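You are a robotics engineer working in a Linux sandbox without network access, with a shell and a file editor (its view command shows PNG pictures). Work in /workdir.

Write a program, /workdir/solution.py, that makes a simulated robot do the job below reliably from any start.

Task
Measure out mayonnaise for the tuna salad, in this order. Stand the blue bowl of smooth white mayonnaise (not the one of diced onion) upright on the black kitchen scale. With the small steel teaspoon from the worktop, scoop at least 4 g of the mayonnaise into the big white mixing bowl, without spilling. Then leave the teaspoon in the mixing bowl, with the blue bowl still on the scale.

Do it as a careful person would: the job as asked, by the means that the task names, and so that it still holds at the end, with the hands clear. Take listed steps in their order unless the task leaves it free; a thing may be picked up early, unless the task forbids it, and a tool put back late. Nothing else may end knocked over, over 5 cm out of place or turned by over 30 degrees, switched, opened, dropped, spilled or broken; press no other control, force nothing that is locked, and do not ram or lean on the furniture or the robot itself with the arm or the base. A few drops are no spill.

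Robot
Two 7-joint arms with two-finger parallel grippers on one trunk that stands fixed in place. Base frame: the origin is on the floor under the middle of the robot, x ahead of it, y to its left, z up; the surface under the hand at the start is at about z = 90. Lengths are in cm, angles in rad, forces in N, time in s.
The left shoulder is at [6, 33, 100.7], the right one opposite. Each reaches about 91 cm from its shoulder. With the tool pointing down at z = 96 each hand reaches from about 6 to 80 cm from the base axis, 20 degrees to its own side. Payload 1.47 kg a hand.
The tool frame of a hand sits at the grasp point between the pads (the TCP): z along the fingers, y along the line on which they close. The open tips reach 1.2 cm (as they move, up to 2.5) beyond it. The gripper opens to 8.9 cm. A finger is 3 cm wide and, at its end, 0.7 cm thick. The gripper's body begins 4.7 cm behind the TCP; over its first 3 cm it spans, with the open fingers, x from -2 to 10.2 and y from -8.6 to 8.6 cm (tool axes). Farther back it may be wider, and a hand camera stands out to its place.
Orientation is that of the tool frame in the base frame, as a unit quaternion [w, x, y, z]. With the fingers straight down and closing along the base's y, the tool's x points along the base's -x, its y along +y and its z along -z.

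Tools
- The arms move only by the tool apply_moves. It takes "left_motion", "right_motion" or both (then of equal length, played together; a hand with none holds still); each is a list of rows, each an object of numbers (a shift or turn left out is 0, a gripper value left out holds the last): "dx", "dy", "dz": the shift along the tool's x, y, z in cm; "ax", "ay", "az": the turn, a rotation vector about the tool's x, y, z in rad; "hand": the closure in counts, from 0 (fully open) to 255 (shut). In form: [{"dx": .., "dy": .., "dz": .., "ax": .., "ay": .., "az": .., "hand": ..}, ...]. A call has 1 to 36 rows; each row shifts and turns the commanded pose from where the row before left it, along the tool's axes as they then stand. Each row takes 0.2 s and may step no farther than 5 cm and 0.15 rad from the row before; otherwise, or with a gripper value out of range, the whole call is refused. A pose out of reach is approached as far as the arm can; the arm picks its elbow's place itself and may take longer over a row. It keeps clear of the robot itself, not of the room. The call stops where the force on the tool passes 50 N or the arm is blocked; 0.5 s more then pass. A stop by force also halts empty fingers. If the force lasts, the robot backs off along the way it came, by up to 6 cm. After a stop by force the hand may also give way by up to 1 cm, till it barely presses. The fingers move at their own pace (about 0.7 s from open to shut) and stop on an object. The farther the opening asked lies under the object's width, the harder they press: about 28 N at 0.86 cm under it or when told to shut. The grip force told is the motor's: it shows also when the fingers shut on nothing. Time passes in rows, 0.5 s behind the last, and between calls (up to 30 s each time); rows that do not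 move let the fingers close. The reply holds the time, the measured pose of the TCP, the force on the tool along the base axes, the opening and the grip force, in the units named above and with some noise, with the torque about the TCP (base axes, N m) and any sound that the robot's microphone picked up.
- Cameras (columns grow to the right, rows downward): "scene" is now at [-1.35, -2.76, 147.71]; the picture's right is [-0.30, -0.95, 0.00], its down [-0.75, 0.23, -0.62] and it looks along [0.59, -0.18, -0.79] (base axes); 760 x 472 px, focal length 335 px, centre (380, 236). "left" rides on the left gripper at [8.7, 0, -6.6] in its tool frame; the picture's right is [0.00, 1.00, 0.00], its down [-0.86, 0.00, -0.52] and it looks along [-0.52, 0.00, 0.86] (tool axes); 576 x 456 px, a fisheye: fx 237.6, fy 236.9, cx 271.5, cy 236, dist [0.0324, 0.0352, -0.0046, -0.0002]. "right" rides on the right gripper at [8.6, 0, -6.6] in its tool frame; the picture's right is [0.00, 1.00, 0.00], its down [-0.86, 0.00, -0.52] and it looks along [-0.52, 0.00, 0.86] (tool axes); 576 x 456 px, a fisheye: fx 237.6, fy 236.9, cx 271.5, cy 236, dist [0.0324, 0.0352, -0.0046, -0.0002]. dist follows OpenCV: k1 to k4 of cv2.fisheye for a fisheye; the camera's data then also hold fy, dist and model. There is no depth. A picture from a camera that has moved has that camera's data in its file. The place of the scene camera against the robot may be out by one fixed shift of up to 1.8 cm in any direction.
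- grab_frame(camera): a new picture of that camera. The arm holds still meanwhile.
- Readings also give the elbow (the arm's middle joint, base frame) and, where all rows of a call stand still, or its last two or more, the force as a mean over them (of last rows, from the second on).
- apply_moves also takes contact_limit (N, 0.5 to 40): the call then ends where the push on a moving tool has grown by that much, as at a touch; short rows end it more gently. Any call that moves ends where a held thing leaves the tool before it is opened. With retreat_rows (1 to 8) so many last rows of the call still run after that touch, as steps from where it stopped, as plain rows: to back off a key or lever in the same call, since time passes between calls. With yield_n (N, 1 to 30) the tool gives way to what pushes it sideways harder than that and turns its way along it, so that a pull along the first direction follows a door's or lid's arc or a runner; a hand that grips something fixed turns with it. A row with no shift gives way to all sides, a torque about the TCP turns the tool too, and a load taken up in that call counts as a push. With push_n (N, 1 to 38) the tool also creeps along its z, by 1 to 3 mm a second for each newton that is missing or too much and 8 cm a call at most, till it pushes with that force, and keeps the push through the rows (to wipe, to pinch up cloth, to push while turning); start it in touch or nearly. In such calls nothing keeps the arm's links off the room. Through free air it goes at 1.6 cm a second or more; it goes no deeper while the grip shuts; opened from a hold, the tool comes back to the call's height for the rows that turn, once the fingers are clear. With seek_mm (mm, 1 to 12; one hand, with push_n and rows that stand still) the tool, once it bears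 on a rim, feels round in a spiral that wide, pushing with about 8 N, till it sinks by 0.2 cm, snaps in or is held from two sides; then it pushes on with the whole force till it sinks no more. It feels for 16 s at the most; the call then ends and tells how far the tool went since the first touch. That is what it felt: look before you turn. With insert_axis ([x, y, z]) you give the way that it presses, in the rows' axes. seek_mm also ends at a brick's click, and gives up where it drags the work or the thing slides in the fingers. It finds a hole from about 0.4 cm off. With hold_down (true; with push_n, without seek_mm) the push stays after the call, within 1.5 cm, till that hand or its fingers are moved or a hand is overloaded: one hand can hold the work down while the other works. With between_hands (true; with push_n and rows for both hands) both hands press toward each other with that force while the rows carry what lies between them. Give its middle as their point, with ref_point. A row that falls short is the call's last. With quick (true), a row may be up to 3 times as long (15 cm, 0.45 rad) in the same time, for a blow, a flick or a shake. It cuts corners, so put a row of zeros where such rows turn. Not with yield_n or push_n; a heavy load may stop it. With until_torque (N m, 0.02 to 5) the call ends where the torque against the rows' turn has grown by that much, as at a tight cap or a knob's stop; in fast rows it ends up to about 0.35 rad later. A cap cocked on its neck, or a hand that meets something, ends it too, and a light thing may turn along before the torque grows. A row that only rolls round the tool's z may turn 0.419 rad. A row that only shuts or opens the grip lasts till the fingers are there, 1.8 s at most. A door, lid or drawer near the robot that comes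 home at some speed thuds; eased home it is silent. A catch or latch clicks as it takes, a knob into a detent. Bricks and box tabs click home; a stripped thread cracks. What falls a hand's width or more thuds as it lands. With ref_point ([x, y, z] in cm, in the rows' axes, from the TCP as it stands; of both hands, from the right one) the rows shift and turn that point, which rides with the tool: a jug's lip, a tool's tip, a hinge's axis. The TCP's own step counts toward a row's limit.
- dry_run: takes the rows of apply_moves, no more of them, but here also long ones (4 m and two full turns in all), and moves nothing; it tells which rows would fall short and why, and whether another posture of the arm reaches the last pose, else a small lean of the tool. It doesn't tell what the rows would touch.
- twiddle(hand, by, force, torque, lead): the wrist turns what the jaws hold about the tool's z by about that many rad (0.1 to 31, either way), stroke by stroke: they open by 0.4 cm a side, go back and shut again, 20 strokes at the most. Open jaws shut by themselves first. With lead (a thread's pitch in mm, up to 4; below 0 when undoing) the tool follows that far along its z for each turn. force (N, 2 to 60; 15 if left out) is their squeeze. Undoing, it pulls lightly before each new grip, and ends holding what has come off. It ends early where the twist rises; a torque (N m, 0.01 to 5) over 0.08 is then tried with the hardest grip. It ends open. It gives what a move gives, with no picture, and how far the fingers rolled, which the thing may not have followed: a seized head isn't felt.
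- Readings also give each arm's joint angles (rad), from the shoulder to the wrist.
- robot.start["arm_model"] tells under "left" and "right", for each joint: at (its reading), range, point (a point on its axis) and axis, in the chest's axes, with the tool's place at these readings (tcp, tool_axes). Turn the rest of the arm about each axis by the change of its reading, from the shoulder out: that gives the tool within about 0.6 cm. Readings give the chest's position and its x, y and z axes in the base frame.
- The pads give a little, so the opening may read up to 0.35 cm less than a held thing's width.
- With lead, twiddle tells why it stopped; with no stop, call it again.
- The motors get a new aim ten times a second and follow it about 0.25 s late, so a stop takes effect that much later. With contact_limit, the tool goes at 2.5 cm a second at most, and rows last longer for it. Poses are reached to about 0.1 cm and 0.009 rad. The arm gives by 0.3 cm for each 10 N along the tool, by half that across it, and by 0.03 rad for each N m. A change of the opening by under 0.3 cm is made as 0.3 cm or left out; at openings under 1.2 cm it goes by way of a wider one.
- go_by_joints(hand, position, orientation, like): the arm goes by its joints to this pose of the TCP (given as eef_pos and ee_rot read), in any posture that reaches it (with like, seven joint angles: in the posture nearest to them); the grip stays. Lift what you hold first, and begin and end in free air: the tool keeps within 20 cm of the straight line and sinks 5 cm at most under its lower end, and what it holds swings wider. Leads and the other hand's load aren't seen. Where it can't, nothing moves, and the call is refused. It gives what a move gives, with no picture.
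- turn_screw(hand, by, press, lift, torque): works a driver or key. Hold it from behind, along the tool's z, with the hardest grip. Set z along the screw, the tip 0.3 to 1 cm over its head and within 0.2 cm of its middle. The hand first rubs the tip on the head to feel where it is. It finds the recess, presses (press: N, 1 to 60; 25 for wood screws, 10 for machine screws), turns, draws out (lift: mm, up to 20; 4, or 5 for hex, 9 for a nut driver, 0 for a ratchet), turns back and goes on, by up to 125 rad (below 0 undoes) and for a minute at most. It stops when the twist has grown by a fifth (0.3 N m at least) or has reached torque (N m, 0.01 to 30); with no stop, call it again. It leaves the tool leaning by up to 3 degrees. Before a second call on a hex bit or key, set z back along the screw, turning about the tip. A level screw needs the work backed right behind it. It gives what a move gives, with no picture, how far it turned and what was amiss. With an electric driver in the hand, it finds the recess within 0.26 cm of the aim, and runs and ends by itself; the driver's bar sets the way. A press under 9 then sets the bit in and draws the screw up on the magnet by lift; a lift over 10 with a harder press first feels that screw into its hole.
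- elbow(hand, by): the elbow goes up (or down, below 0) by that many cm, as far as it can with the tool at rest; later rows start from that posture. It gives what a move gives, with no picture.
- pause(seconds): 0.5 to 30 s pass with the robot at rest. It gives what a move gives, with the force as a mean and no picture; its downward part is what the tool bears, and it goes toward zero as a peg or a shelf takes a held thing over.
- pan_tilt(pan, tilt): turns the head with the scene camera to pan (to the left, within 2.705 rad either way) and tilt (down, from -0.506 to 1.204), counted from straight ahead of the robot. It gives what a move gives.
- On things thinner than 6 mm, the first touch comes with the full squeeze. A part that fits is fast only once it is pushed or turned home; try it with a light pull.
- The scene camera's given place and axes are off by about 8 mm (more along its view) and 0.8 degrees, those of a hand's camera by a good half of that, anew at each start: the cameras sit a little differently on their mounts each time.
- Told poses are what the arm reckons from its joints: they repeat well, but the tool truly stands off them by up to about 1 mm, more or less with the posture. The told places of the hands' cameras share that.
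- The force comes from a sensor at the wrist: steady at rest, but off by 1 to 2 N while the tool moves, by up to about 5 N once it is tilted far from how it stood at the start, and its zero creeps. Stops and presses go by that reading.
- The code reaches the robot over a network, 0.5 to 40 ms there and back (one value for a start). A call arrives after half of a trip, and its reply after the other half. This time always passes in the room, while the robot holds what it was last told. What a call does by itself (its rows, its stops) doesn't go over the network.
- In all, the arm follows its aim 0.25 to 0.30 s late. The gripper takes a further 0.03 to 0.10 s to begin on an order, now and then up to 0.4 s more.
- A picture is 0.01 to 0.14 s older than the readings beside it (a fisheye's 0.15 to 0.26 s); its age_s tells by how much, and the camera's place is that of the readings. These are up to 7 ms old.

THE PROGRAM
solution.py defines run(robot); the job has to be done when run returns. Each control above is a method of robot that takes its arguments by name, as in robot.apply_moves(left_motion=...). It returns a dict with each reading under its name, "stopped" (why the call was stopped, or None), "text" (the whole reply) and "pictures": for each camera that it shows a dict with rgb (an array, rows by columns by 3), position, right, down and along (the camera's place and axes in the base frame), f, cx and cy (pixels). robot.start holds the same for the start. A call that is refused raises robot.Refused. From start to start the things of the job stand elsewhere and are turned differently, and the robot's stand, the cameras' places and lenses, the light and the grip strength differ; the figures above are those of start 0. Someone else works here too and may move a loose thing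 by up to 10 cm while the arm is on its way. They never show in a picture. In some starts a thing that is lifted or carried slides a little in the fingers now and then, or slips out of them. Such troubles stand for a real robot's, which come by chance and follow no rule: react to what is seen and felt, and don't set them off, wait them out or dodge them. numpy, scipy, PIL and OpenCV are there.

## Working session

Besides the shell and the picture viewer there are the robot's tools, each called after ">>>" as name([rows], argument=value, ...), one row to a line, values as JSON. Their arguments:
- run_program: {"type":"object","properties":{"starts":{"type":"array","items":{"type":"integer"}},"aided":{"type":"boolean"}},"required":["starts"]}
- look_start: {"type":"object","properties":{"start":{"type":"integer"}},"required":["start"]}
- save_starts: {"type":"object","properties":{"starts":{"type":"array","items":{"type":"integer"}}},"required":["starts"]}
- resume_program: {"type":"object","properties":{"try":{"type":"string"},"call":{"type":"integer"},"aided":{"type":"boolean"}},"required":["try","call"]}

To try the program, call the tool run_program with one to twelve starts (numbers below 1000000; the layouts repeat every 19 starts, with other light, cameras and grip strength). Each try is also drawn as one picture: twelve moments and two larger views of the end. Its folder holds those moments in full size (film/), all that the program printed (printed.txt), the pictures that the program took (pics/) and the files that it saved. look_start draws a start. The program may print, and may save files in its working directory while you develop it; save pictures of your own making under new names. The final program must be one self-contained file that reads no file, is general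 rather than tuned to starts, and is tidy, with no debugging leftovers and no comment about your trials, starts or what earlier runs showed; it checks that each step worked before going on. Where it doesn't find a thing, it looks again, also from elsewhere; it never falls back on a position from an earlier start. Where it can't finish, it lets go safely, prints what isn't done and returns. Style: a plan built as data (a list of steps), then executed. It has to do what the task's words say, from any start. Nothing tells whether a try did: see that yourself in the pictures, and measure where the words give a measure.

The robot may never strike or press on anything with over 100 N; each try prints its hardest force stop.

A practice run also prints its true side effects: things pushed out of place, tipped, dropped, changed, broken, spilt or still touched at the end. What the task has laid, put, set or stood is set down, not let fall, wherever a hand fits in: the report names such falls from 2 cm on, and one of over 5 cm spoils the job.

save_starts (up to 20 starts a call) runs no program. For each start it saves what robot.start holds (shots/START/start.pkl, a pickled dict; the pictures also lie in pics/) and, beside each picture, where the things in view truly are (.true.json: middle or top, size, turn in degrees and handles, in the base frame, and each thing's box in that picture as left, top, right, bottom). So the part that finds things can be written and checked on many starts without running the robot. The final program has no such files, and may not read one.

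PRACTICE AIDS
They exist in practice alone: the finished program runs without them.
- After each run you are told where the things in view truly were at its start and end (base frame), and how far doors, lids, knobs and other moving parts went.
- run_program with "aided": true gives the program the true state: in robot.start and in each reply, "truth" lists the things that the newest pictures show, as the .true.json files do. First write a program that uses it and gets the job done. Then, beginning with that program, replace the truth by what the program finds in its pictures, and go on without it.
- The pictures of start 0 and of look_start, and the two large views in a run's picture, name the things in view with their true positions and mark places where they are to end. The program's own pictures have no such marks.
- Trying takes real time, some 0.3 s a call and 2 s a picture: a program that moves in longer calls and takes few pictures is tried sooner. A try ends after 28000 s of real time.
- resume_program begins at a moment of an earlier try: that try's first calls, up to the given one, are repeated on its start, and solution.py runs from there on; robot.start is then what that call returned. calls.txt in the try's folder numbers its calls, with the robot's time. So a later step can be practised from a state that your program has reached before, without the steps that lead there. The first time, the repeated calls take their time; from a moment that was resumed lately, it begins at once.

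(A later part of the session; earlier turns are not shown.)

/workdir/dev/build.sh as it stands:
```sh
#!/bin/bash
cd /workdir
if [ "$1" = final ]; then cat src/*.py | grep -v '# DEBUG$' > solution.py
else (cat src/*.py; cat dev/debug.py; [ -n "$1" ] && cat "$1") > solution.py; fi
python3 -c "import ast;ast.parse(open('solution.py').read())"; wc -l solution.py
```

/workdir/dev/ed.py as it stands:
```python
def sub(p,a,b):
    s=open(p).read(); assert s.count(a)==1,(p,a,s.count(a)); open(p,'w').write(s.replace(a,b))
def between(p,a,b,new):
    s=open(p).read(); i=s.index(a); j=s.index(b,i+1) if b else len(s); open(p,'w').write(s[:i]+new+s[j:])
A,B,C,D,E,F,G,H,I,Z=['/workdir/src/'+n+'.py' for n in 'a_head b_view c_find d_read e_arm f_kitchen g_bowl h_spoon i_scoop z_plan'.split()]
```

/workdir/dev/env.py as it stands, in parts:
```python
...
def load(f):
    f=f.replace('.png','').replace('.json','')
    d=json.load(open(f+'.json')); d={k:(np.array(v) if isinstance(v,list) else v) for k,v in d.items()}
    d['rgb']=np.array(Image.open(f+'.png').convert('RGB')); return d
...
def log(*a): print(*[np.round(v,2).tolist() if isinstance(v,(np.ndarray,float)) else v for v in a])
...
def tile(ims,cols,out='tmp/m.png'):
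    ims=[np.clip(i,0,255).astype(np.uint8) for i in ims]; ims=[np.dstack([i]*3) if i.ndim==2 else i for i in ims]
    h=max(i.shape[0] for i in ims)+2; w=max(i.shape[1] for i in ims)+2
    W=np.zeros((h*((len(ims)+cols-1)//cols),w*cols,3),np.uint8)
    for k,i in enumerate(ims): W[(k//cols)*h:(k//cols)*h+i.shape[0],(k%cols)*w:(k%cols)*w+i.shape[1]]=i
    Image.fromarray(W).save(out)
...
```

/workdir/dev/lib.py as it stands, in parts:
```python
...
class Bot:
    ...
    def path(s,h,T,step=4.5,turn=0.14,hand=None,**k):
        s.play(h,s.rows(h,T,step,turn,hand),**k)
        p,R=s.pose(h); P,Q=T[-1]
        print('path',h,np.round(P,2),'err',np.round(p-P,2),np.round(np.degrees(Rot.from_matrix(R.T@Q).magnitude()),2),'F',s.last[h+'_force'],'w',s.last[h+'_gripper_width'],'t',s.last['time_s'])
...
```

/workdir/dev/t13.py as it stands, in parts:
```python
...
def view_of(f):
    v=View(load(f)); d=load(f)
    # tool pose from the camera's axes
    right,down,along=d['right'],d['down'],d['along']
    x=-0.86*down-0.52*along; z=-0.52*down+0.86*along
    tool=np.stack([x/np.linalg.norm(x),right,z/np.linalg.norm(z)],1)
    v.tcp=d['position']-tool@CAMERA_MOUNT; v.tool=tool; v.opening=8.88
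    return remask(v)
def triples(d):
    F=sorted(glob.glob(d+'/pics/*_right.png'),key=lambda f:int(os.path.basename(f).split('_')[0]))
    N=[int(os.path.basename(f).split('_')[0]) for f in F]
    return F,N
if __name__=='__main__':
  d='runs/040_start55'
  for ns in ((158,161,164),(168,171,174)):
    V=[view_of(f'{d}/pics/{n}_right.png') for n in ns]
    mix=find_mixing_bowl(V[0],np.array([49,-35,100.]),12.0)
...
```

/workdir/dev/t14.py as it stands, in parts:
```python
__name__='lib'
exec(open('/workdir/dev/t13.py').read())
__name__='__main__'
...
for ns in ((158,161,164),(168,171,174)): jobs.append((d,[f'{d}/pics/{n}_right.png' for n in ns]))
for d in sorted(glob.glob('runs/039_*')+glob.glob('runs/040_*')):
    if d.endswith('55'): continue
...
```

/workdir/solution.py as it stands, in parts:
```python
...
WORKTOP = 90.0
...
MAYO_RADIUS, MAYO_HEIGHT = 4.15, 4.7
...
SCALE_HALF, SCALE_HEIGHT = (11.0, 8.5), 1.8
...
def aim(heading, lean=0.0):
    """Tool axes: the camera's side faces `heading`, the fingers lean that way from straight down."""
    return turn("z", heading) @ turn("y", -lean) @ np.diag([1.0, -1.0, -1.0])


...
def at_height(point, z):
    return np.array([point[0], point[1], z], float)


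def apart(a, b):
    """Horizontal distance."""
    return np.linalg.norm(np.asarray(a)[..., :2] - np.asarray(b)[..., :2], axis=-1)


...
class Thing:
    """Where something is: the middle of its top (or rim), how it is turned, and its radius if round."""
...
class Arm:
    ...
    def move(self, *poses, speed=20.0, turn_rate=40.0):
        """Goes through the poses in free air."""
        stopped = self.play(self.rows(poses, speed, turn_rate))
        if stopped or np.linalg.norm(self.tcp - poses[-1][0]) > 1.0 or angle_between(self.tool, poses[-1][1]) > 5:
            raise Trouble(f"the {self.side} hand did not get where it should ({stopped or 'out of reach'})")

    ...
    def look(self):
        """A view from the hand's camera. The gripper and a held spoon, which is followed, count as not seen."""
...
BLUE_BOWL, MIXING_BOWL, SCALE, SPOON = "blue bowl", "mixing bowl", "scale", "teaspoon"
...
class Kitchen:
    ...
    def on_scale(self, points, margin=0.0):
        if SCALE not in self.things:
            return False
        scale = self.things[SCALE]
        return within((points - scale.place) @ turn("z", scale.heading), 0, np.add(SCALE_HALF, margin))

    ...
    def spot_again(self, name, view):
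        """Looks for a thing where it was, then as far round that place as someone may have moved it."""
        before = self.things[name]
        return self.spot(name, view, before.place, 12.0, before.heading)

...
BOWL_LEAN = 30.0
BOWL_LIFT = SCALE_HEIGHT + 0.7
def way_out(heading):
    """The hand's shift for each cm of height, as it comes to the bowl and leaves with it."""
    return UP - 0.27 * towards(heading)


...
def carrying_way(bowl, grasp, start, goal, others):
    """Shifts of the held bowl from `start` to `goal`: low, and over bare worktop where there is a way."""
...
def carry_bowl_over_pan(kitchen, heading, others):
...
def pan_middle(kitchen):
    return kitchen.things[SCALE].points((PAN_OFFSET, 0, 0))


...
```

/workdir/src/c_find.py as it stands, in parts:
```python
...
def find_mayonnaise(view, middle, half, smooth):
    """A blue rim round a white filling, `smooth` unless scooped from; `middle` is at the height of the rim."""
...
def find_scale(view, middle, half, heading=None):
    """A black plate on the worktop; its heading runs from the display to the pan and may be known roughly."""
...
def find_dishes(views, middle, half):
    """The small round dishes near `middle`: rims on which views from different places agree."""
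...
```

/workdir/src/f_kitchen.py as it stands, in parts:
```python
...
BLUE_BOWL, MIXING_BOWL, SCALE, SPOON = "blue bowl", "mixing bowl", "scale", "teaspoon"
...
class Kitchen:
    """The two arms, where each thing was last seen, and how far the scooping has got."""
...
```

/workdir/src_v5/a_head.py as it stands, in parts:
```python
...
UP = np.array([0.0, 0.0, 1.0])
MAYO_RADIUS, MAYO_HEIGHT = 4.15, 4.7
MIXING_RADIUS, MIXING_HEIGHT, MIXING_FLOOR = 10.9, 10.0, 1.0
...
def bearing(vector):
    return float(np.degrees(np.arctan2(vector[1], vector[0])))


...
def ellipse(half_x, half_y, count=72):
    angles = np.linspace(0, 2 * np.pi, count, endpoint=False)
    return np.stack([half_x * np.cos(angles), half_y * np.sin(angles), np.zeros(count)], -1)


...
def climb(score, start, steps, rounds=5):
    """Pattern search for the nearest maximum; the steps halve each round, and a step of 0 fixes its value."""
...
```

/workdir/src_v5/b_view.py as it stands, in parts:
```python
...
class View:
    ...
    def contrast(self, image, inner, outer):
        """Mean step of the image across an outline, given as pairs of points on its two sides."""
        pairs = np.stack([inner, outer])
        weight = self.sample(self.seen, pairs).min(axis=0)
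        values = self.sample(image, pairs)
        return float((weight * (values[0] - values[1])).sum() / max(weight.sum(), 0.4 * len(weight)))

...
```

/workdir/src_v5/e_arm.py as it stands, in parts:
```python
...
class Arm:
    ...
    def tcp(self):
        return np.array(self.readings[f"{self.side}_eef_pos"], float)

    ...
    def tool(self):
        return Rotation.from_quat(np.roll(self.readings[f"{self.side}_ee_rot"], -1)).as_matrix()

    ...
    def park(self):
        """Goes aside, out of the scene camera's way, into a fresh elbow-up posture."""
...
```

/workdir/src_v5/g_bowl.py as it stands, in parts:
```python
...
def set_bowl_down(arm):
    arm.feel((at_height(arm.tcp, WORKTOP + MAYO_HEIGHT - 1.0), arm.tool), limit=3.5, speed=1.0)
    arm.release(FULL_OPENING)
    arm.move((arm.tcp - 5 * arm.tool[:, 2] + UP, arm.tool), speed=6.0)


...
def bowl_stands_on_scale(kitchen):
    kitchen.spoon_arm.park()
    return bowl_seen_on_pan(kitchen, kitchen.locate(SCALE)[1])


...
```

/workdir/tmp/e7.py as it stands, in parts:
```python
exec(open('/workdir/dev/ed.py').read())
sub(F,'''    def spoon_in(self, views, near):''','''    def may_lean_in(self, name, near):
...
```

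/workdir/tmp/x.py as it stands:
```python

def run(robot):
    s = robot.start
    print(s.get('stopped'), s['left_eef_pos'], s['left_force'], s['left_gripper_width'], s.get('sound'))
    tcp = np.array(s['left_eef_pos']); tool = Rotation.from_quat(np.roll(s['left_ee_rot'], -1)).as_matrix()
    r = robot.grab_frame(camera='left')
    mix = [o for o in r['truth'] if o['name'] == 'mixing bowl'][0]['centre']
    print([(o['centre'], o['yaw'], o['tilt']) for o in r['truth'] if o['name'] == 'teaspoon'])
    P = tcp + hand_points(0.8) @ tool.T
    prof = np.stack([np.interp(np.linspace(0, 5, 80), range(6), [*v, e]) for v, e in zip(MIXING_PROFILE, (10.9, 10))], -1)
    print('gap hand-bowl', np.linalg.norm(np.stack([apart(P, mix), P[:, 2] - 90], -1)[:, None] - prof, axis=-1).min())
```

```bash
cd /workdir; head -70 runs/041_start55/calls.txt | paste - - - -; ls runs/041_start55/pics | grep png | head -30 | paste - - - - - -; ls runs/041_start55/film; sed -n '/^BOWL_LEAN/,/^STEADY_ROLL/p' solution.py
```

```text
1 3.2 s go_by_joints	2 4.2 s pause	3 4.3 s grab_frame	4 7.5 s go_by_joints
5 8.6 s pause	6 8.6 s grab_frame	7 10.1 s pan_tilt	8 10.1 s grab_frame
9 17.7 s apply_moves	10 18.8 s pause	11 18.8 s grab_frame	12 21.2 s apply_moves
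13 22.2 s pause	14 22.2 s grab_frame	15 23.6 s apply_moves	16 24.7 s pause
17 24.7 s grab_frame	18 26.5 s apply_moves	19 27.5 s pause	20 27.5 s grab_frame
21 31.5 s apply_moves	22 32.5 s pause	23 32.6 s grab_frame	24 36.0 s apply_moves
25 37.1 s pause	26 37.1 s grab_frame	27 39.9 s apply_moves	28 40.9 s pause
29 41.0 s grab_frame	30 42.0 s apply_moves	31 43.7 s apply_moves	32 49.1 s apply_moves
33 50.2 s pause	34 50.2 s grab_frame	35 55.7 s apply_moves	36 56.7 s pause
37 56.8 s grab_frame	38 58.4 s apply_moves	39 59.3 s apply_moves	40 60.9 s apply_moves
41 61.8 s apply_moves	42 63.1 s apply_moves	43 64.1 s pause	44 64.1 s grab_frame
45 65.4 s apply_moves	46 66.4 s pause	47 66.5 s grab_frame	48 67.9 s apply_moves
49 71.6 s go_by_joints	50 72.7 s pan_tilt	51 72.7 s grab_frame	52 74.2 s pan_tilt
53 74.2 s grab_frame	54 76.0 s pan_tilt	55 76.1 s grab_frame	56 80.9 s apply_moves
57 82.0 s pause	58 82.0 s grab_frame	59 84.2 s apply_moves	60 85.2 s pause
61 85.3 s grab_frame	62 87.9 s apply_moves	63 88.9 s pause	64 89.0 s grab_frame
65 91.0 s apply_moves	66 92.0 s pause	67 92.1 s grab_frame	68 94.7 s apply_moves
69 95.8 s pause	70 95.8 s grab_frame		
000_left.png	000_right.png	000_scene.png	003_left.png	007_right.png	009_scene.png
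013_right.png	016_right.png	020_right.png	023_right.png	027_right.png	031_right.png
034_right.png	041_right.png	045_right.png	053_right.png	057_right.png	062_scene.png
064_scene.png	066_scene.png	070_right.png	073_right.png	077_right.png	080_right.png
084_right.png	087_right.png	091_right.png	094_right.png	099_scene.png	101_scene.png
00_0s.png
01_37s.png
02_72s.png
03_108s.png
04_135s.png
05_169s.png
06_210s.png
07_253s.png
08_295s.png
09_319s.png
10_339s.png
11_369s.png
BOWL_LEAN = 30.0
BOWL_LIFT = SCALE_HEIGHT + 0.7


def way_out(heading):
    """The hand's shift for each cm of height, as it comes to the bowl and leaves with it."""
    return UP - 0.27 * towards(heading)


def bowl_grasp(bowl, heading):
    tool = aim(heading, BOWL_LEAN)
    return bowl.place + 0.25 * tool[:, 2], tool


def best_bowl_heading(arm, bowl, others):
    """The heading at which both fingers go down beside the bowl with most room from its neighbours."""
    def crowding(heading):
        tcp, tool = bowl_grasp(bowl, heading)
        swept = tcp + hand_points(FULL_OPENING) @ tool.T + np.arange(0, 4, 0.25)[:, None, None] * way_out(heading)
        return (sum(max(0.0, 0.6 - clearance(swept, other).min()) ** 2 for other in others)
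                + 1e-5 * wrap(heading - arm.outward(bowl.place)) ** 2)

    for heading in sorted(arm.outward(bowl.place) + np.arange(-90, 91, 2), key=crowding):
        tcp, tool = bowl_grasp(bowl, heading)
        if arm.reaches(tcp, tool) and arm.reaches(tcp + 4.5 * way_out(heading), tool):
            return heading
    raise Trouble("the blue bowl is out of reach")


def carrying_way(bowl, grasp, start, goal, others):
    """Shifts of the held bowl from `start` to `goal`: low, and over bare worktop where there is a way."""
    tcp, tool = grasp
    body = np.vstack([bowl.place + ellipse(radius, radius, 16) - depth * UP
                      for radius, depth in ((2.3, MAYO_HEIGHT), (3.2, 3.5), (3.8, 2.2), (MAYO_RADIUS, 0.5))])
    carried = np.vstack([body, tcp + hand_points(8.3) @ tool.T])

    def laid_out(corner):
        shifts = np.vstack([np.linspace(start, corner, 9), np.linspace(corner, goal, 13)[1:]])
        points = carried + shifts[:, None]
        overhang = np.zeros(len(shifts))
        rise = np.zeros(len(shifts))
        for other in others:
            within = apart(points, other.place) < other.radius + (0.8 if other.radius > 8 else -0.1)
            rise = np.maximum(rise, np.where(within, other.place[2] + 0.5 - points[..., 2], 0).max(axis=1))
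            overhang += np.clip(other.radius + 3.5 - apart(bowl.place + shifts, other.place), 0, 3.5)
        shifts[:, 2] += ndimage.maximum_filter1d(rise, 3)
        lengths = apart(shifts[1:], shifts[:-1])
        return (lengths * (1 + 1.5 * overhang[1:] + 3 * rise[1:])).sum(), shifts

    corners = plan_grid((2 * start + goal) / 3, 12.0, 1.5).reshape(-1, 3)
    return min((laid_out(corner) for corner in corners), key=lambda way: way[0])[1]


def bowl_still_there(kitchen, tolerance):
    before = kitchen.things[BLUE_BOWL]
    bowl = kitchen.spot(BLUE_BOWL, kitchen.bowl_arm.look(), before.place, 3.0)
    if not bowl or apart(bowl.place, before.place) > tolerance:
        raise Trouble("the blue bowl is no longer where it was")
    return bowl


def grip_bowl(kitchen):
    """Takes the blue bowl across its rim; returns the hand's heading and the dishes round it."""
    arm = kitchen.bowl_arm
    bowl, view = kitchen.locate(BLUE_BOWL)
    dishes = find_dishes([view, *arm.look_from_both_sides(bowl.place)], bowl.place, 14.0)
    mixing, _ = kitchen.locate(MIXING_BOWL, 32.0)
    others = [mixing] + [dish for dish in dishes if apart(dish.place, bowl.place) > MAYO_RADIUS
                         and apart(dish.place, mixing.place) > MIXING_RADIUS]
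    heading = best_bowl_heading(arm, bowl, others)
    tcp, tool = bowl_grasp(bowl, heading)
    arm.travel(tcp + 4.5 * way_out(heading), tool)
    tcp, tool = bowl_grasp(bowl_still_there(kitchen, 1.5), heading)
    try:
        if arm.feel((tcp + 3.5 * way_out(heading), tool), (tcp, tool), limit=4) and arm.tcp[2] > tcp[2] + 0.6:
            raise Trouble("a finger met something beside the blue bowl")
        bowl_still_there(kitchen, 0.8)
        arm.take(BLUE_BOWL, (7.7, 8.7))
    except Trouble:
        arm.move((arm.tcp + 4.5 * way_out(heading), tool), speed=5.0)
        raise
    return heading, others


def carry_bowl_over_pan(kitchen, heading, others):
    arm = kitchen.bowl_arm
    bowl, tcp, tool = kitchen.things[BLUE_BOWL], arm.tcp, aim(heading, BOWL_LEAN)
    lift = max(0.7, WORKTOP + BOWL_LIFT + MAYO_HEIGHT - bowl.place[2])
    try:
        arm.move((tcp + lift * way_out(heading), tool), speed=3.0)
        for _ in range(3):
            goal = at_height(pan_middle(kitchen) - bowl.place, lift)
            if apart(arm.tcp - tcp, goal) < 1.5:
                break
            way = carrying_way(bowl, (tcp, tool), at_height(arm.tcp - tcp, lift), goal, others)
            arm.move(*[(tcp + shift, tool) for shift in way], speed=10.0)
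            kitchen.spot_again(SCALE, arm.look())
    finally:
        kitchen.things[BLUE_BOWL] = Thing(bowl.place + arm.tcp - tcp, radius=MAYO_RADIUS)


def set_bowl_down(arm):
    arm.feel((at_height(arm.tcp, WORKTOP + MAYO_HEIGHT - 1.0), arm.tool), limit=3.5, speed=1.0)
    arm.release(FULL_OPENING)
    arm.move((arm.tcp - 5 * arm.tool[:, 2] + UP, arm.tool), speed=6.0)


def pan_middle(kitchen):
    return kitchen.things[SCALE].points((PAN_OFFSET, 0, 0))


def bowl_seen_on_pan(kitchen, view):
    """Whether the view shows the blue rim, level and round its filling, over the middle of the pan; weighs it if so."""
    bowl = kitchen.spot(BLUE_BOWL, view, pan_middle(kitchen), 11.0)
    if not bowl or apart(bowl.place, pan_middle(kitchen)) > 3.0:
        return False
    kitchen.weigh(view)
    return True


def bowl_stands_on_scale(kitchen):
    kitchen.spoon_arm.park()
    return bowl_seen_on_pan(kitchen, kitchen.locate(SCALE)[1])


def stand_bowl_on_scale(kitchen):
    try:
        carry_bowl_over_pan(kitchen, *grip_bowl(kitchen))
    finally:
        if kitchen.bowl_arm.held:
            set_bowl_down(kitchen.bowl_arm)


# ---------------------------------------------------------------------------- picking up the teaspoon

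SPOON_LEAN, SPOON_OPENING, ROLLING_OPENING = 45.0, 2.0, 1.4
STEADY_ROLL = 9.0  # a handle that is pinched more aslant than this rolls over between the pads
```

View /workdir/runs/041_start55/film.png

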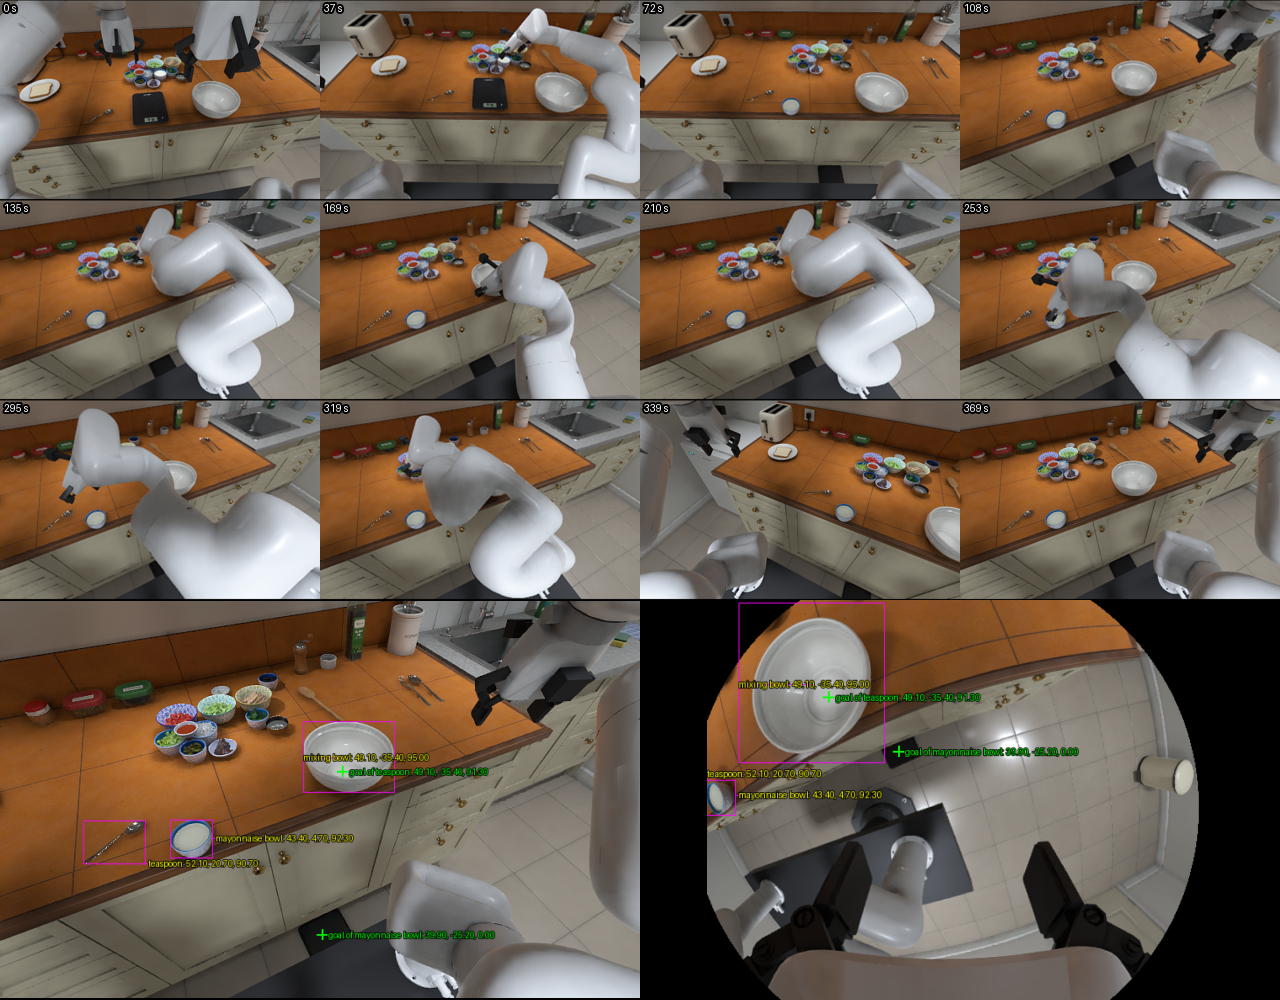

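```bash
cd /workdir && cat > tmp/z41.py <<'EOF'
__name__='lib'
exec(open('/workdir/dev/t13.py').read())
ims=[]
for d,ns in (('runs/041_start55',['031','034','041','045']),('runs/040_start55',['031','034','041','045'])):
    print(sorted(os.path.basename(f) for f in glob.glob(d+'/pics/0[3-5]*_right.png')))
    for n in ns:
        f=f'{d}/pics/{n}_right.png'
        if not os.path.exists(f): continue
        v=view_of(f); log(d,n,'tcp',v.tcp,'z-axis',v.tool[:,2])
        crop=v.rgb.clip(0,255).astype(np.uint8).copy()
        cv2.putText(crop,d[5:8]+' '+n,(3,20),0,0.7,(255,0,0),2); ims.append(crop)
tile(ims,4,'tmp/z41.png')
EOF
python3 tmp/z41.py; head -44 runs/040_start55/calls.txt | tail -20 | paste - - - -
```

```text
['031_right.png', '034_right.png', '041_right.png', '045_right.png', '053_right.png', '057_right.png']
runs/041_start55 031 tcp [78.5, -14.15, 99.02] z-axis [0.33, 0.38, -0.86]
runs/041_start55 034 tcp [79.42, -13.27, 94.47] z-axis [0.33, 0.38, -0.86]
runs/041_start55 041 tcp [55.83, -3.67, 97.26] z-axis [0.34, 0.38, -0.86]
runs/041_start55 045 tcp [43.38, 5.12, 96.78] z-axis [0.32, 0.38, -0.87]
['031_right.png', '034_right.png', '041_right.png', '049_right.png']
runs/040_start55 031 tcp [78.54, -14.27, 98.93] z-axis [0.35, 0.37, -0.86]
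runs/040_start55 034 tcp [79.5, -13.25, 94.36] z-axis [0.34, 0.37, -0.86]
runs/040_start55 041 tcp [55.48, -3.41, 96.92] z-axis [0.34, 0.37, -0.87]
25 37.8 s pause	26 37.8 s grab_frame	27 40.6 s apply_moves	28 41.6 s pause
29 41.7 s grab_frame	30 42.7 s apply_moves	31 44.2 s apply_moves	32 49.7 s apply_moves
33 50.7 s pause	34 50.7 s grab_frame	35 52.3 s apply_moves	36 53.2 s apply_moves
37 54.8 s apply_moves	38 55.7 s apply_moves	39 57.1 s apply_moves	40 58.1 s pause
41 58.1 s grab_frame	42 59.8 s apply_moves	43 63.8 s go_by_joints	44 64.5 s apply_moves
```

View /workdir/tmp/z41.png

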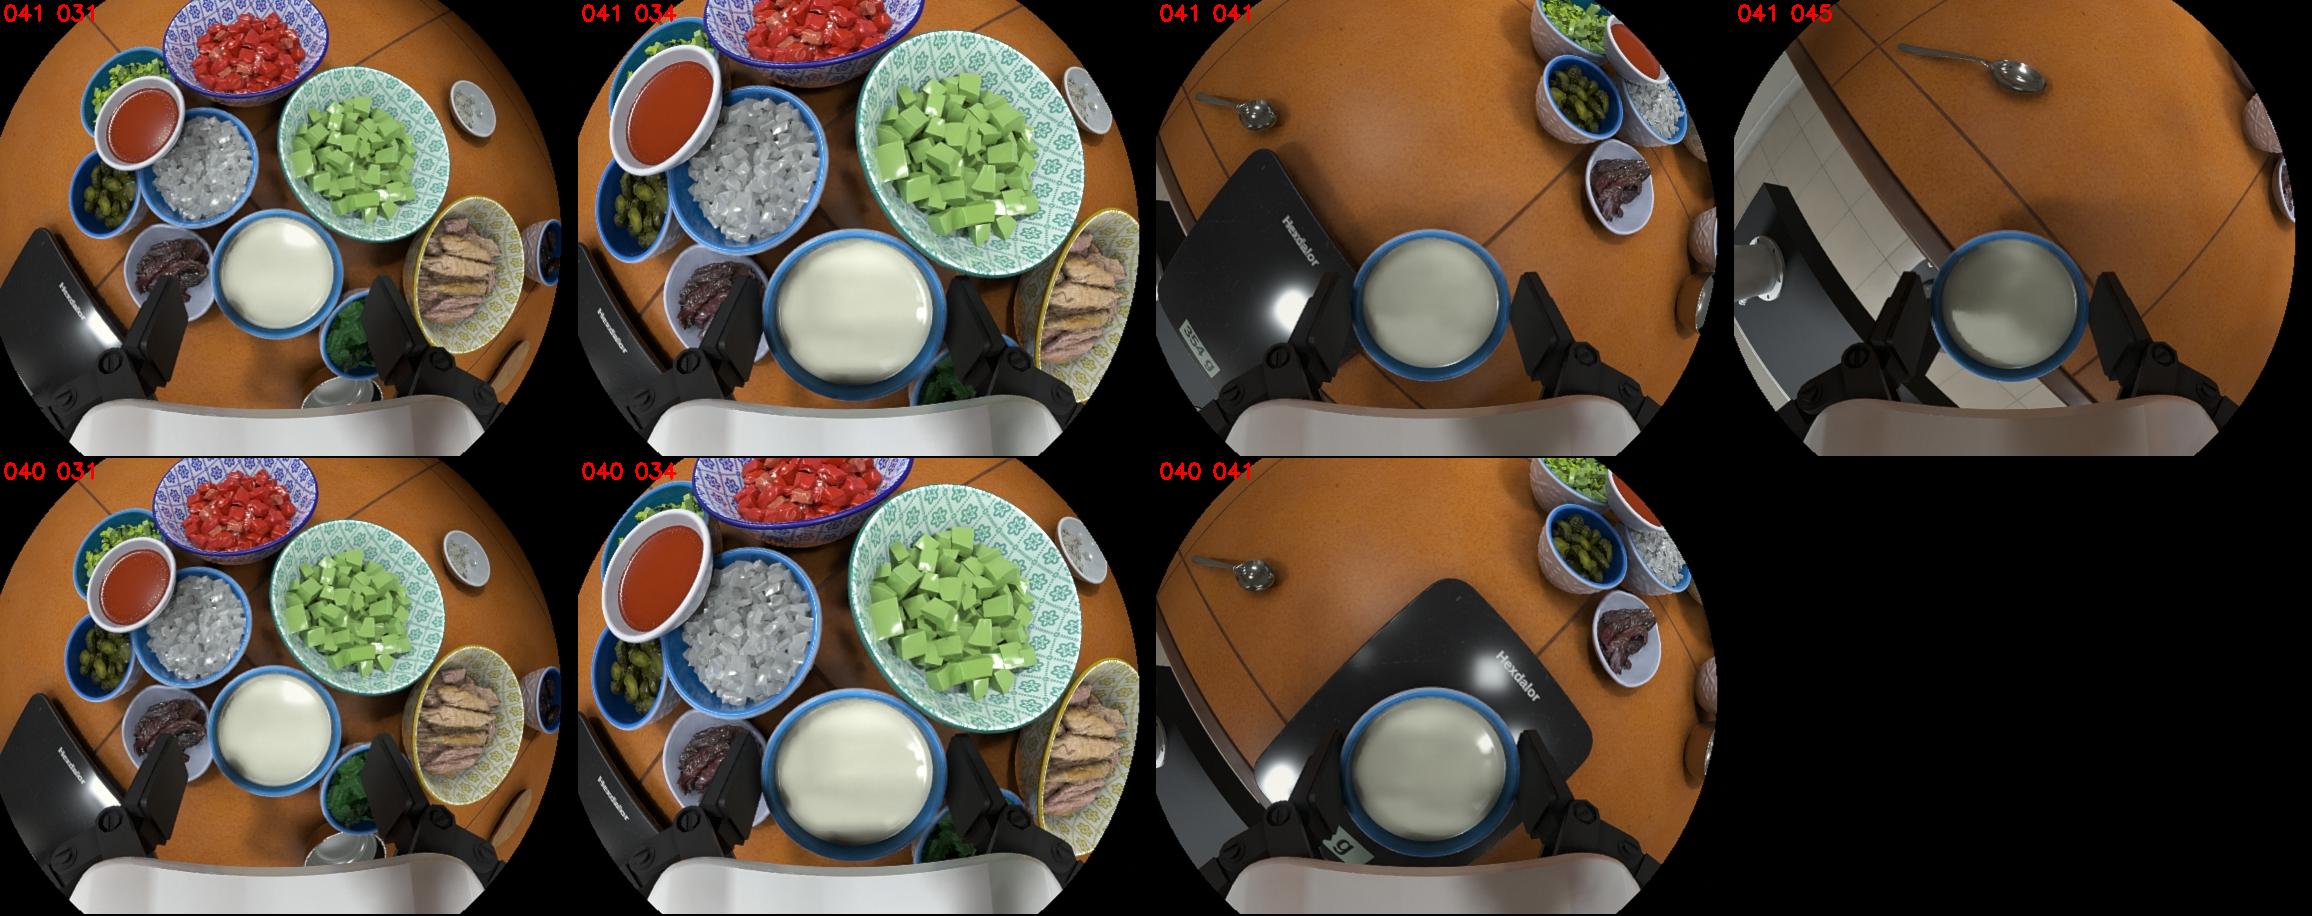

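```bash
cd /workdir; awk '/^def find_mayonnaise/,/^def find_mixing_bowl/' solution.py; awk '/^def box/,/^def hand_points/' solution.py; sed -n 14,24p solution.py; awk '/^class Hold/,/^def standardised/' solution.py
```

```text
def find_mayonnaise(view, middle, half, smooth):
    """A blue rim round a white filling, `smooth` unless scooped from; `middle` is at the height of the rim."""
    cell = 0.25
    grid = plan_grid(middle, np.add(half, 5), cell)
    seen = view.sample(view.seen, grid)
    radius = np.hypot(*stencil(4.5, cell))
    white, warmth = view.sample(view.rgb.min(axis=2), grid), view.sample(view.warmth, grid)
    filling, rim = radius < 2.2, np.abs(radius - 3.85) < 0.25
    brightness = mean_seen(white, seen, filling)
    grain = mean_seen(np.abs(white - cv2.GaussianBlur(white, (0, 0), 1.5)), seen, filling) / (brightness + 10)
    blueness = mean_seen(np.clip(warmth, -0.06, 0.06), seen, filling) - mean_seen(warmth, seen, rim)
    evenness = np.exp(-(grain / 0.035) ** 2) if smooth else 1.0
    score = within(grid, middle, half) * np.clip(blueness, 0, 0.3) * brightness / 255 * evenness
    if score.max() < 0.035:
        return None
    rough = grid[peak(score)]
    blue = np.clip(-view.warmth, -0.05, 0.12)

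    def fit(xy):
        centre = at_height(xy, rough[2])
        return view.contrast(blue, *(centre + ellipse(r, r) for r in (MAYO_RADIUS - 0.2, MAYO_RADIUS + 0.15)))

    best, _ = climb(fit, rough[:2], [0.1, 0.1], 3)
    return Thing(at_height(best, rough[2]), radius=MAYO_RADIUS)


def find_mixing_bowl(view, middle, half):
def box(xs, ys, zs):
    return np.array(list(product(xs, ys, zs)), float)


def finger_parts(opening):
    """Points on the pads and on the links behind them, in the tool's frame: one array for each part."""
    half, tip = opening / 2, SHUT_TIP - 1.3 * (opening / FULL_OPENING) ** 2.5
    return [part for side in (-1, 1) for part in (
        box(np.linspace(-PAD_HALF, PAD_HALF, 5), (side * half, side * (half + 0.68)), tip - np.arange(5.0)),
        box((-0.8, 0, 0.8), (side * half, side * (half + 1.3)), tip - 1.1 - np.arange(5.0)))]


def linkage_parts(opening):
    """Corners of the two linkages that carry the fingers, in the tool's frame."""
    half, back = opening / 2, -1.3 * (opening / FULL_OPENING) ** 2.5
    return [np.vstack([box((-1.2, 1.2), (side * half, side * (half + 2.4)), (back - 1.4, back - 3.5)),
                       box((-1.2, 1.2), (side * (half / 2 + 6.2),), (back - 3.8, -7.0))]) for side in (-1, 1)]


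def body_points(opening):
    """Points on the gripper behind its fingers and on its camera, in the tool's frame."""
    knuckle = 6.4 + opening / 4
    return np.vstack([box((-2.5, 0, 2.5), np.linspace(-5.2, 5.2, 5), (-4.7, -8)),
                      box((-1, 1), (-knuckle, knuckle), (-5.0 - opening / 6,)),
                      box((-5.5,), (-2, 2), (-8, -12)),
                      box((4.5, 7, 10.2), (-1.5, 1.5), (-5.5, -8.5))])


def hand_points(opening):
from scipy.spatial.transform import Rotation

WORKTOP = 90.0
UP = np.array([0.0, 0.0, 1.0])

MAYO_RADIUS, MAYO_HEIGHT = 4.15, 4.7
MIXING_RADIUS, MIXING_HEIGHT, MIXING_FLOOR = 10.9, 10.0, 1.0
SCALE_HALF, SCALE_HEIGHT = (11.0, 8.5), 1.8
PAN_OFFSET, DISPLAY_OFFSET, DISPLAY_HALF = 1.8, -8.6, (1.2, 3.0)
SPOON_MIDDLE, HEAD_OFFSET, HEAD_HALF = 0.8, 4.6, (2.28, 1.39)

class Hold:
    """How the spoon sits in the hand: its head in the tool's frame, and the tool's axes when it lies level."""
    head: np.ndarray
    level: np.ndarray

    @classmethod
    def of(cls, spoon, tcp, tool):
        return cls((spoon.points(SPOON_HEAD) - tcp) @ tool, spoon.axes @ tool)

    @property
    def lean(self):
        return np.degrees(np.arctan2(self.level[0, 2], -self.level[2, 2]))

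    def in_tool(self, local):
        return self.head + (local - SPOON_HEAD) @ self.level

    def lying(self, tcp, tool):
        """The spoon's place and direction with the tool at this pose."""
        axis = tool @ self.level[0]
        return Thing(tcp + tool @ self.in_tool(np.zeros(3)), bearing(axis), np.degrees(np.arcsin(axis[2])))

    def pose(self, head_place, heading, dip=0.0, spin=0.0):
        """The tool's pose for the head at a place, dipped from level, and spun round the tool's axis."""
        dip = dip if spin else max(dip, self.lean - FLATTEST_LEAN)
        tool = turn("z", heading) @ turn("y", dip) @ self.level @ turn("z", spin)
        return head_place - tool @ self.head, tool

    def slid(self, along, dip, swing=0.0, up=0.0, aside=0.0):
        """The hold after the spoon has shifted and has turned about the pads."""
        level = Thing(np.zeros(3), swing, -dip).axes @ self.level
        return Hold(PAD_CORNER + (self.level @ (self.head - PAD_CORNER) + (along, aside, up)) @ level, level)

    def followed(self, view, tcp, tool):
        """The hold that the hand's own camera shows now; of two that fit alike, the one that has slid less."""
        def match(slides):
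            outlines = [tcp + self.slid(*slide).in_tool(SPOON_OUTLINE) @ tool.T for slide in slides]
            return spoon_match([view], outlines) - np.abs(slides) @ (0.04, 0.002, 0.004, 0.08, 0.04)

        slides = np.array(list(product(np.linspace(-1.8, 1.8, 25), np.arange(-12, 37, 2), (-1.2, 0, 1.2), [0], [0])))
        rough = slides[np.argmax(match(slides))]
        slide, value = climb(lambda one: match([one])[0], rough, [0.1, 1.2, 0.6, 0.1, 0.06], 2)
        return self.slid(*slide) if value > SPOON_MATCH else self

    def lump_area(self, view, tcp, tool):
        """How many square cm of the spoon's head are heaped with something lighter than its smeared steel."""
        cell = 0.05
        grid = plan_grid((HEAD_OFFSET, 0, 0.15), HEAD_HALF, cell)
        on_head = np.linalg.norm((grid[..., :2] - (HEAD_OFFSET, 0)) / HEAD_HALF, axis=-1) < 0.9
        cream = cv2.GaussianBlur(view.sample(view.rgb, tcp + self.in_tool(grid) @ tool.T), (0, 0), 1) @ (1, 0, -0.4)
        steel = np.median(cream[on_head & (np.abs(grid[..., 0] - HEAD_OFFSET + 1) < 0.4)])
        disc = np.hypot(*stencil(0.35, cell)) < 0.36
        return ndimage.binary_opening(on_head & (cream > 1.13 * steel), disc).sum() * cell ** 2


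# ---------------------------------------------------------------------------- reading the scale

DIGIT_PITCH, DIGIT_CELL = 1.11, 0.155
# The display's digits 0 to 9: ink from 0 to 9 in ten rows of seven cells.
DIGITS = (
    "0145310 2798951 4952682 6820593 6820494 6820494 6930593 4952782 1798951 0144310",
    "0134200 1589510 3658510 1138510 0038510 0038510 0038500 1148511 3789874 2333332",
    "0245410 2788861 4741693 1101683 0014861 0158620 1585100 4872111 6988874 2334331",
    "0245310 3888961 5731682 1101682 0158840 0146861 1211594 6731694 4888972 0244420",
    "0002430 0017961 0158961 0375761 1652761 5722761 7867985 4545874 0002761 0001320",
    "2444430 4987661 5841110 5854410 5988972 3432694 1100495 5732694 4888861 1244410",
    "0135420 1688871 3852452 5833310 6977862 6952594 5830495 4852584 1688862 0134310",
    "3555552 5777993 1112772 0005830 0038610 0169300 0287100 0496000 0494000 0132000",
    "1245410 3787871 5941693 5841682 2787850 4865772 7820495 6830595 4876872 1355420",
    "0134310 2788851 5942682 6820594 5941694 3787894 1233584 3532682 3888851 0245310",
)


def standardised(values):
```

```bash
cd /workdir && cat > dev/t16.py <<'EOF'
__name__='lib'
exec(open('/workdir/dev/t13.py').read())
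def rim_fit(v):
    blue=np.clip(-v.warmth,-0.05,0.12); v.seen[:]=1
    def fit(p):
        R=Rotation.from_rotvec(np.radians(p[3])*v.tool[:,1]).as_matrix()
        return v.contrast(blue,*(v.tcp+p[:3]+ellipse(r,r)@R.T for r in (MAYO_RADIUS-0.2,MAYO_RADIUS+0.15)))
    fw=np.cross(v.tool[:,1],UP)
    starts=[np.r_[a*fw+b*v.tool[:,1]+c*UP,0] for a in np.arange(-1.6,1.7,.2) for b in (-.4,-.2,0,.2,.4) for c in np.arange(-2.4,0.9,.2)]
    best=max(starts,key=fit); p,s=climb(fit,best,[.1,.1,.1,2.],3)
    return p[:3]@fw,p[2],p[3],s
for d in sorted(glob.glob('runs/036_*')+glob.glob('runs/039_*')+glob.glob('runs/04[01]_*')):
    F,N=triples(d); out=[]
    for f,n in zip(F,N):
        j=load(f.replace('.png','')) if False else json.load(open(f.replace('.png','.json')))
        if j['position'][2]<108.3:
            v=view_of(f)
            if abs(v.tool[2,2]+0.866)<0.03 and v.tcp[2]<98: out.append(f'{n}: z{v.tcp[2]:.1f} '+'fw%.1f dz%.2f t%.0f (%.2f)'%rim_fit(v))
    print(d[5:],' | '.join(out),flush=True)
EOF
timeout 560 python3 dev/t16.py
```

```text
036_start31 34: z94.4 fw0.4 dz0.43 t2 (0.13) | 41: z97.0 fw0.3 dz0.55 t0 (0.12)
036_start32 34: z94.4 fw-0.1 dz-0.20 t3 (0.14) | 41: z96.9 fw-0.1 dz-0.15 t0 (0.11)
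036_start33 34: z94.5 fw0.5 dz0.63 t4 (0.13) | 41: z97.1 fw0.4 dz0.50 t-4 (0.12)
036_start34 34: z94.4 fw0.5 dz-0.20 t2 (0.14) | 40: z96.7 fw0.4 dz-0.40 t0 (0.13)
036_start35 34: z94.4 fw-0.1 dz-0.28 t4 (0.14) | 41: z96.9 fw-0.3 dz-0.15 t0 (0.12)
036_start36 34: z94.4 fw0.1 dz0.28 t1 (0.13) | 41: z97.0 fw-0.0 dz0.30 t-4 (0.11)
036_start37 34: z94.4 fw-0.0 dz0.00 t4 (0.13) | 41: z96.9 fw-0.1 dz0.02 t-2 (0.12)
036_start38 34: z94.4 fw0.5 dz0.18 t0 (0.12) | 41: z97.1 fw0.4 dz0.30 t-4 (0.08)
036_start39 34: z94.4 fw0.1 dz-0.57 t0 (0.13) | 41: z97.1 fw0.2 dz-0.95 t-2 (0.12)
036_start41 34: z94.4 fw-0.2 dz0.65 t0 (0.13) | 41: z96.9 fw-0.3 dz0.78 t-0 (0.10)
036_start42 34: z94.4 fw0.3 dz0.55 t-0 (0.12) | 41: z96.9 fw0.3 dz0.55 t-4 (0.10)
039_start43 57: z94.5 fw0.2 dz-0.07 t2 (0.14) | 87: z94.4 fw0.2 dz0.08 t0 (0.15) | 94: z96.9 fw0.2 dz-0.13 t-3 (0.11)
039_start44 34: z94.4 fw-0.1 dz-0.50 t0 (0.13) | 40: z97.0 fw-0.1 dz-0.33 t-1 (0.11)
039_start45 34: z94.4 fw-0.4 dz-0.42 t1 (0.13) | 40: z97.0 fw-0.4 dz-0.20 t4 (0.11)
039_start46 34: z94.4 fw0.8 dz0.32 t1 (0.14) | 41: z96.9 fw0.9 dz0.43 t2 (0.12)
039_start47 34: z94.4 fw0.5 dz-0.15 t2 (0.12) | 64: z94.4 fw0.4 dz-0.15 t-1 (0.13) | 70: z96.9 fw0.4 dz-0.08 t0 (0.08)
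039_start48 34: z94.4 fw0.1 dz-0.78 t1 (0.14) | 41: z96.9 fw0.1 dz-0.70 t0 (0.13)
039_start49 34: z94.3 fw0.4 dz0.02 t2 (0.12) | 41: z96.8 fw0.3 dz0.15 t-0 (0.10)
039_start50 34: z94.4 fw0.6 dz0.70 t0 (0.13) | 41: z96.9 fw0.5 dz0.75 t-2 (0.11)
039_start51 34: z94.4 fw0.3 dz-0.60 t2 (0.14) | 41: z97.0 fw0.3 dz-0.58 t-2 (0.11)
039_start52 34: z94.4 fw0.0 dz0.45 t0 (0.13) | 41: z96.8 fw-0.1 dz0.52 t-2 (0.10)
039_start53 34: z94.5 fw0.5 dz0.18 t2 (0.14) | 41: z97.0 fw0.5 dz0.08 t-0 (0.13)
039_start54 34: z94.4 fw0.1 dz0.07 t4 (0.14) | 41: z97.0 fw0.0 dz0.12 t-0 (0.12)
040_start55 34: z94.4 fw-0.0 dz0.55 t4 (0.14) | 41: z96.9 fw-0.2 dz0.30 t1 (0.12)
040_start56 34: z94.4 fw0.1 dz0.28 t2 (0.13) | 40: z97.0 fw-0.1 dz0.45 t1 (0.09)
040_start57 34: z94.4 fw-0.0 dz0.85 t1 (0.13) | 41: z96.7 fw-0.1 dz0.95 t-2 (0.11)
040_start58 34: z94.4 fw0.3 dz-0.70 t0 (0.13) | 41: z97.0 fw0.4 dz-1.00 t-2 (0.11)
040_start60 34: z94.4 fw0.3 dz-0.20 t2 (0.14) | 40: z96.9 fw0.3 dz-0.23 t-2 (0.14)
040_start61 34: z94.4 fw0.4 dz-0.40 t2 (0.13) | 41: z97.0 fw0.2 dz-0.35 t-2 (0.10)
040_start62 34: z94.4 fw-0.0 dz0.13 t4 (0.13) | 64: z94.4 fw-0.1 dz0.08 t0 (0.14) | 96: z94.4 fw-0.1 dz0.13 t2 (0.15) | 103: z97.0 fw-0.1 dz0.45 t4 (0.09)
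040_start63 34: z94.4 fw0.1 dz-0.75 t4 (0.13) | 40: z96.9 fw0.0 dz-0.70 t0 (0.12)
040_start64 34: z94.4 fw0.7 dz-0.75 t2 (0.13) | 40: z96.9 fw0.6 dz-0.78 t-1 (0.10)
040_start65 34: z94.4 fw0.6 dz0.65 t0 (0.12) | 41: z96.9 fw0.6 dz0.85 t-1 (0.09)
040_start66 34: z94.4 fw0.0 dz0.23 t3 (0.13) | 40: z97.0 fw-0.0 dz0.08 t-5 (0.09)
040_start67 34: z94.3 fw0.5 dz0.93 t1 (0.13) | 41: z96.8 fw0.5 dz0.95 t-0 (0.12)
041_start55 34: z94.5 fw-0.2 dz0.27 t-2 (0.14) | 41: z97.3 fw-0.3 dz-1.32 t-2 (0.16) | 45: z96.8 fw-0.2 dz-1.45 t-6 (0.16)
```

```bash
cd /workdir && cat > tmp/e8.py <<'EOF'
exec(open('/workdir/dev/ed.py').read())
sub(G,'''BOWL_LIFT = SCALE_HEIGHT + 0.7
''','''BOWL_LIFT = 2.5
BOWL_SLIDE = 2.2  # how far the bowl can slide down the pads and still be held
''')
s=open(G).read(); print(s[s.index('def carry_bowl_over_pan'):s.index('def set_bowl_down')])
between(G,'def carry_bowl_over_pan','def set_bowl_down','''def carry_bowl_over_pan(kitchen, heading, others):
    """Carries the bowl low, and near the scale so high that it clears the pan even if it has slid in the fingers."""
    arm = kitchen.bowl_arm
    bowl, tcp, tool = kitchen.things[BLUE_BOWL], arm.tcp, aim(heading, BOWL_LEAN)
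    foot = bowl.place[2] - MAYO_HEIGHT - WORKTOP
    lift, lift_over_pan = max(0.7, BOWL_LIFT - foot), SCALE_HEIGHT + BOWL_SLIDE - foot
    try:
        arm.move((tcp + lift * way_out(heading), tool), speed=3.0)
        for _ in range(3):
            goal = at_height(pan_middle(kitchen) - bowl.place, lift)
            if apart(arm.tcp - tcp, goal) < 1.5:
                break
            way = carrying_way(bowl, (tcp, tool), at_height(arm.tcp - tcp, lift), goal, others)
            way[:, 2] = np.maximum(way[:, 2], lift_over_pan * kitchen.on_scale(bowl.place + way, MAYO_RADIUS + 2.5))
            arm.move(*[(tcp + shift, tool) for shift in way], speed=10.0)
            kitchen.spot_again(SCALE, arm.look())
    finally:
        kitchen.things[BLUE_BOWL] = Thing(bowl.place + arm.tcp - tcp, radius=MAYO_RADIUS)


''')
EOF
python3 tmp/e8.py && dev/build.sh final && cp solution.py solution_v6_final.py && ls shots | tr '\n' ' ' && cat dev/debug.py
```

```text
def carry_bowl_over_pan(kitchen, heading, others):
    arm = kitchen.bowl_arm
    bowl, tcp, tool = kitchen.things[BLUE_BOWL], arm.tcp, aim(heading, BOWL_LEAN)
    lift = max(0.7, WORKTOP + BOWL_LIFT + MAYO_HEIGHT - bowl.place[2])
    try:
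        arm.move((tcp + lift * way_out(heading), tool), speed=3.0)
        for _ in range(3):
            goal = at_height(pan_middle(kitchen) - bowl.place, lift)
            if apart(arm.tcp - tcp, goal) < 1.5:
                break
            way = carrying_way(bowl, (tcp, tool), at_height(arm.tcp - tcp, lift), goal, others)
            log('way', way[::4].round(1))  # DEBUG
            arm.move(*[(tcp + shift, tool) for shift in way], speed=10.0)
            kitchen.spot_again(SCALE, arm.look())
    finally:
        kitchen.things[BLUE_BOWL] = Thing(bowl.place + arm.tcp - tcp, radius=MAYO_RADIUS)



1636 solution.py
0 1 10 11 12 13 14 15 16 17 18 3 4 5 6 7 8 9 DEBUG={}
def dbg():
    s=' '.join(f'{k}={float(v):.3f}' for k,v in DEBUG.items() if np.ndim(v)==0); DEBUG.clear(); return s
def log(*a):
    f=lambda v: np.round(v,2).tolist() if isinstance(v,(np.ndarray,float,np.floating)) else (f'<{np.round(v.place,2).tolist()} h{v.heading:.1f} p{v.pitch:.0f}>' if isinstance(v,Thing) else v)
    open('log.txt','a').write(' '.join(str(f(v)) for v in a)+'\n')
def keep(view,name,n=[0]):
    n[0]+=1
    import pickle
    pickle.dump({k:(v.astype(np.uint8) if k in('rgb','seen') else v) for k,v in view.__dict__.items() if k not in('grey','warmth','edges')},open(f'v{n[0]:03d}_{name}.pkl','wb'))
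    log(f'  [v{n[0]:03d}_{name}]')
```

>>> save_starts(starts=[55])

```text
shots/55: start.pkl, pics/000_scene.true.json, pics/000_right.true.json, pics/000_left.true.json
```

```bash
cd /workdir && python3 - <<'EOF'
import pickle
s=pickle.load(open('shots/55/start.pkl','rb'))
model={k:s[k] for k in('arm_model','chest position','chest axes')}
open('tmp/x.py','w').write(f'''
def run(robot):
    for k,v in {model!r}.items(): robot.start.setdefault(k,v)
    kitchen=Kitchen(robot); arm=kitchen.bowl_arm
    kitchen.things[BLUE_BOWL]=Thing(np.array([79.4,-13.4,94.7]),radius=MAYO_RADIUS)
    kitchen.things[SCALE]=Thing(np.array([54.0,-3.8,91.8]),0.0)
    kitchen.things[MIXING_BOWL]=mixing=Thing(np.array([49.1,-35.4,100.]),radius=MIXING_RADIUS)
    arm.held,arm.held_width=BLUE_BOWL,arm.opening
    others=[mixing]+[Thing(np.array(p),radius=r) for p,r in DISHES]
    carry_bowl_over_pan(kitchen,bearing(arm.tool[:,2]),others)
    print(arm.tcp,arm.opening,arm.readings['right_force'],kitchen.things[SCALE])
    set_bowl_down(arm)
    print(bowl_stands_on_scale(kitchen),kitchen.weights,kitchen.things[BLUE_BOWL])
    arm.park()
''')
__name__='lib'
exec(open('/workdir/dev/t13.py').read())
V=[view_of(f'runs/041_start55/pics/{n}_right.png') for n in ('016','020','023')]
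b=find_mayonnaise(V[0],np.array([79.4,-13.4,94.7]),6,True)
D=[(np.round(d.place,1).tolist(),round(float(d.radius),1)) for d in find_dishes(V,b.place,14.0) if apart(d.place,b.place)>MAYO_RADIUS]
print(D); print(find_scale(view_of('runs/041_start55/pics/013_right.png'),np.array([54,-4,91.8]),8))
open('tmp/x.py','a').write(f'DISHES={D!r}\n')
EOF
dev/build.sh tmp/x.py
```

```text
[([73.8, -0.4, 94.2], 3.5), ([81.6, -21.3, 94.2], 3.8), ([89.7, -11.1, 95.8], 6.2), ([90.4, -23.2, 95.8], 6.0), ([89.1, 0.9, 96.2], 6.0), ([79.8, -0.4, 97.0], 3.3), ([73.2, -8.4, 92.2], 4.1), ([76.2, -25.8, 93.0], 3.6), ([80.5, -4.6, 94.6], 4.2), ([79.8, 3.3, 95.8], 4.2), ([97.8, -28.8, 97.0], 3.0), ([100.6, -31.0, 95.0], 3.3), ([58.9, -31.3, 94.6], 3.3), ([62.5, 1.7, 92.2], 3.5), ([74.4, -3.6, 97.0], 3.0)]
Thing(place=array([54.2 , -3.75, 91.8 ]), heading=np.float64(-0.375), pitch=0.0, roll=0.0, radius=0.0)
1693 solution.py
```

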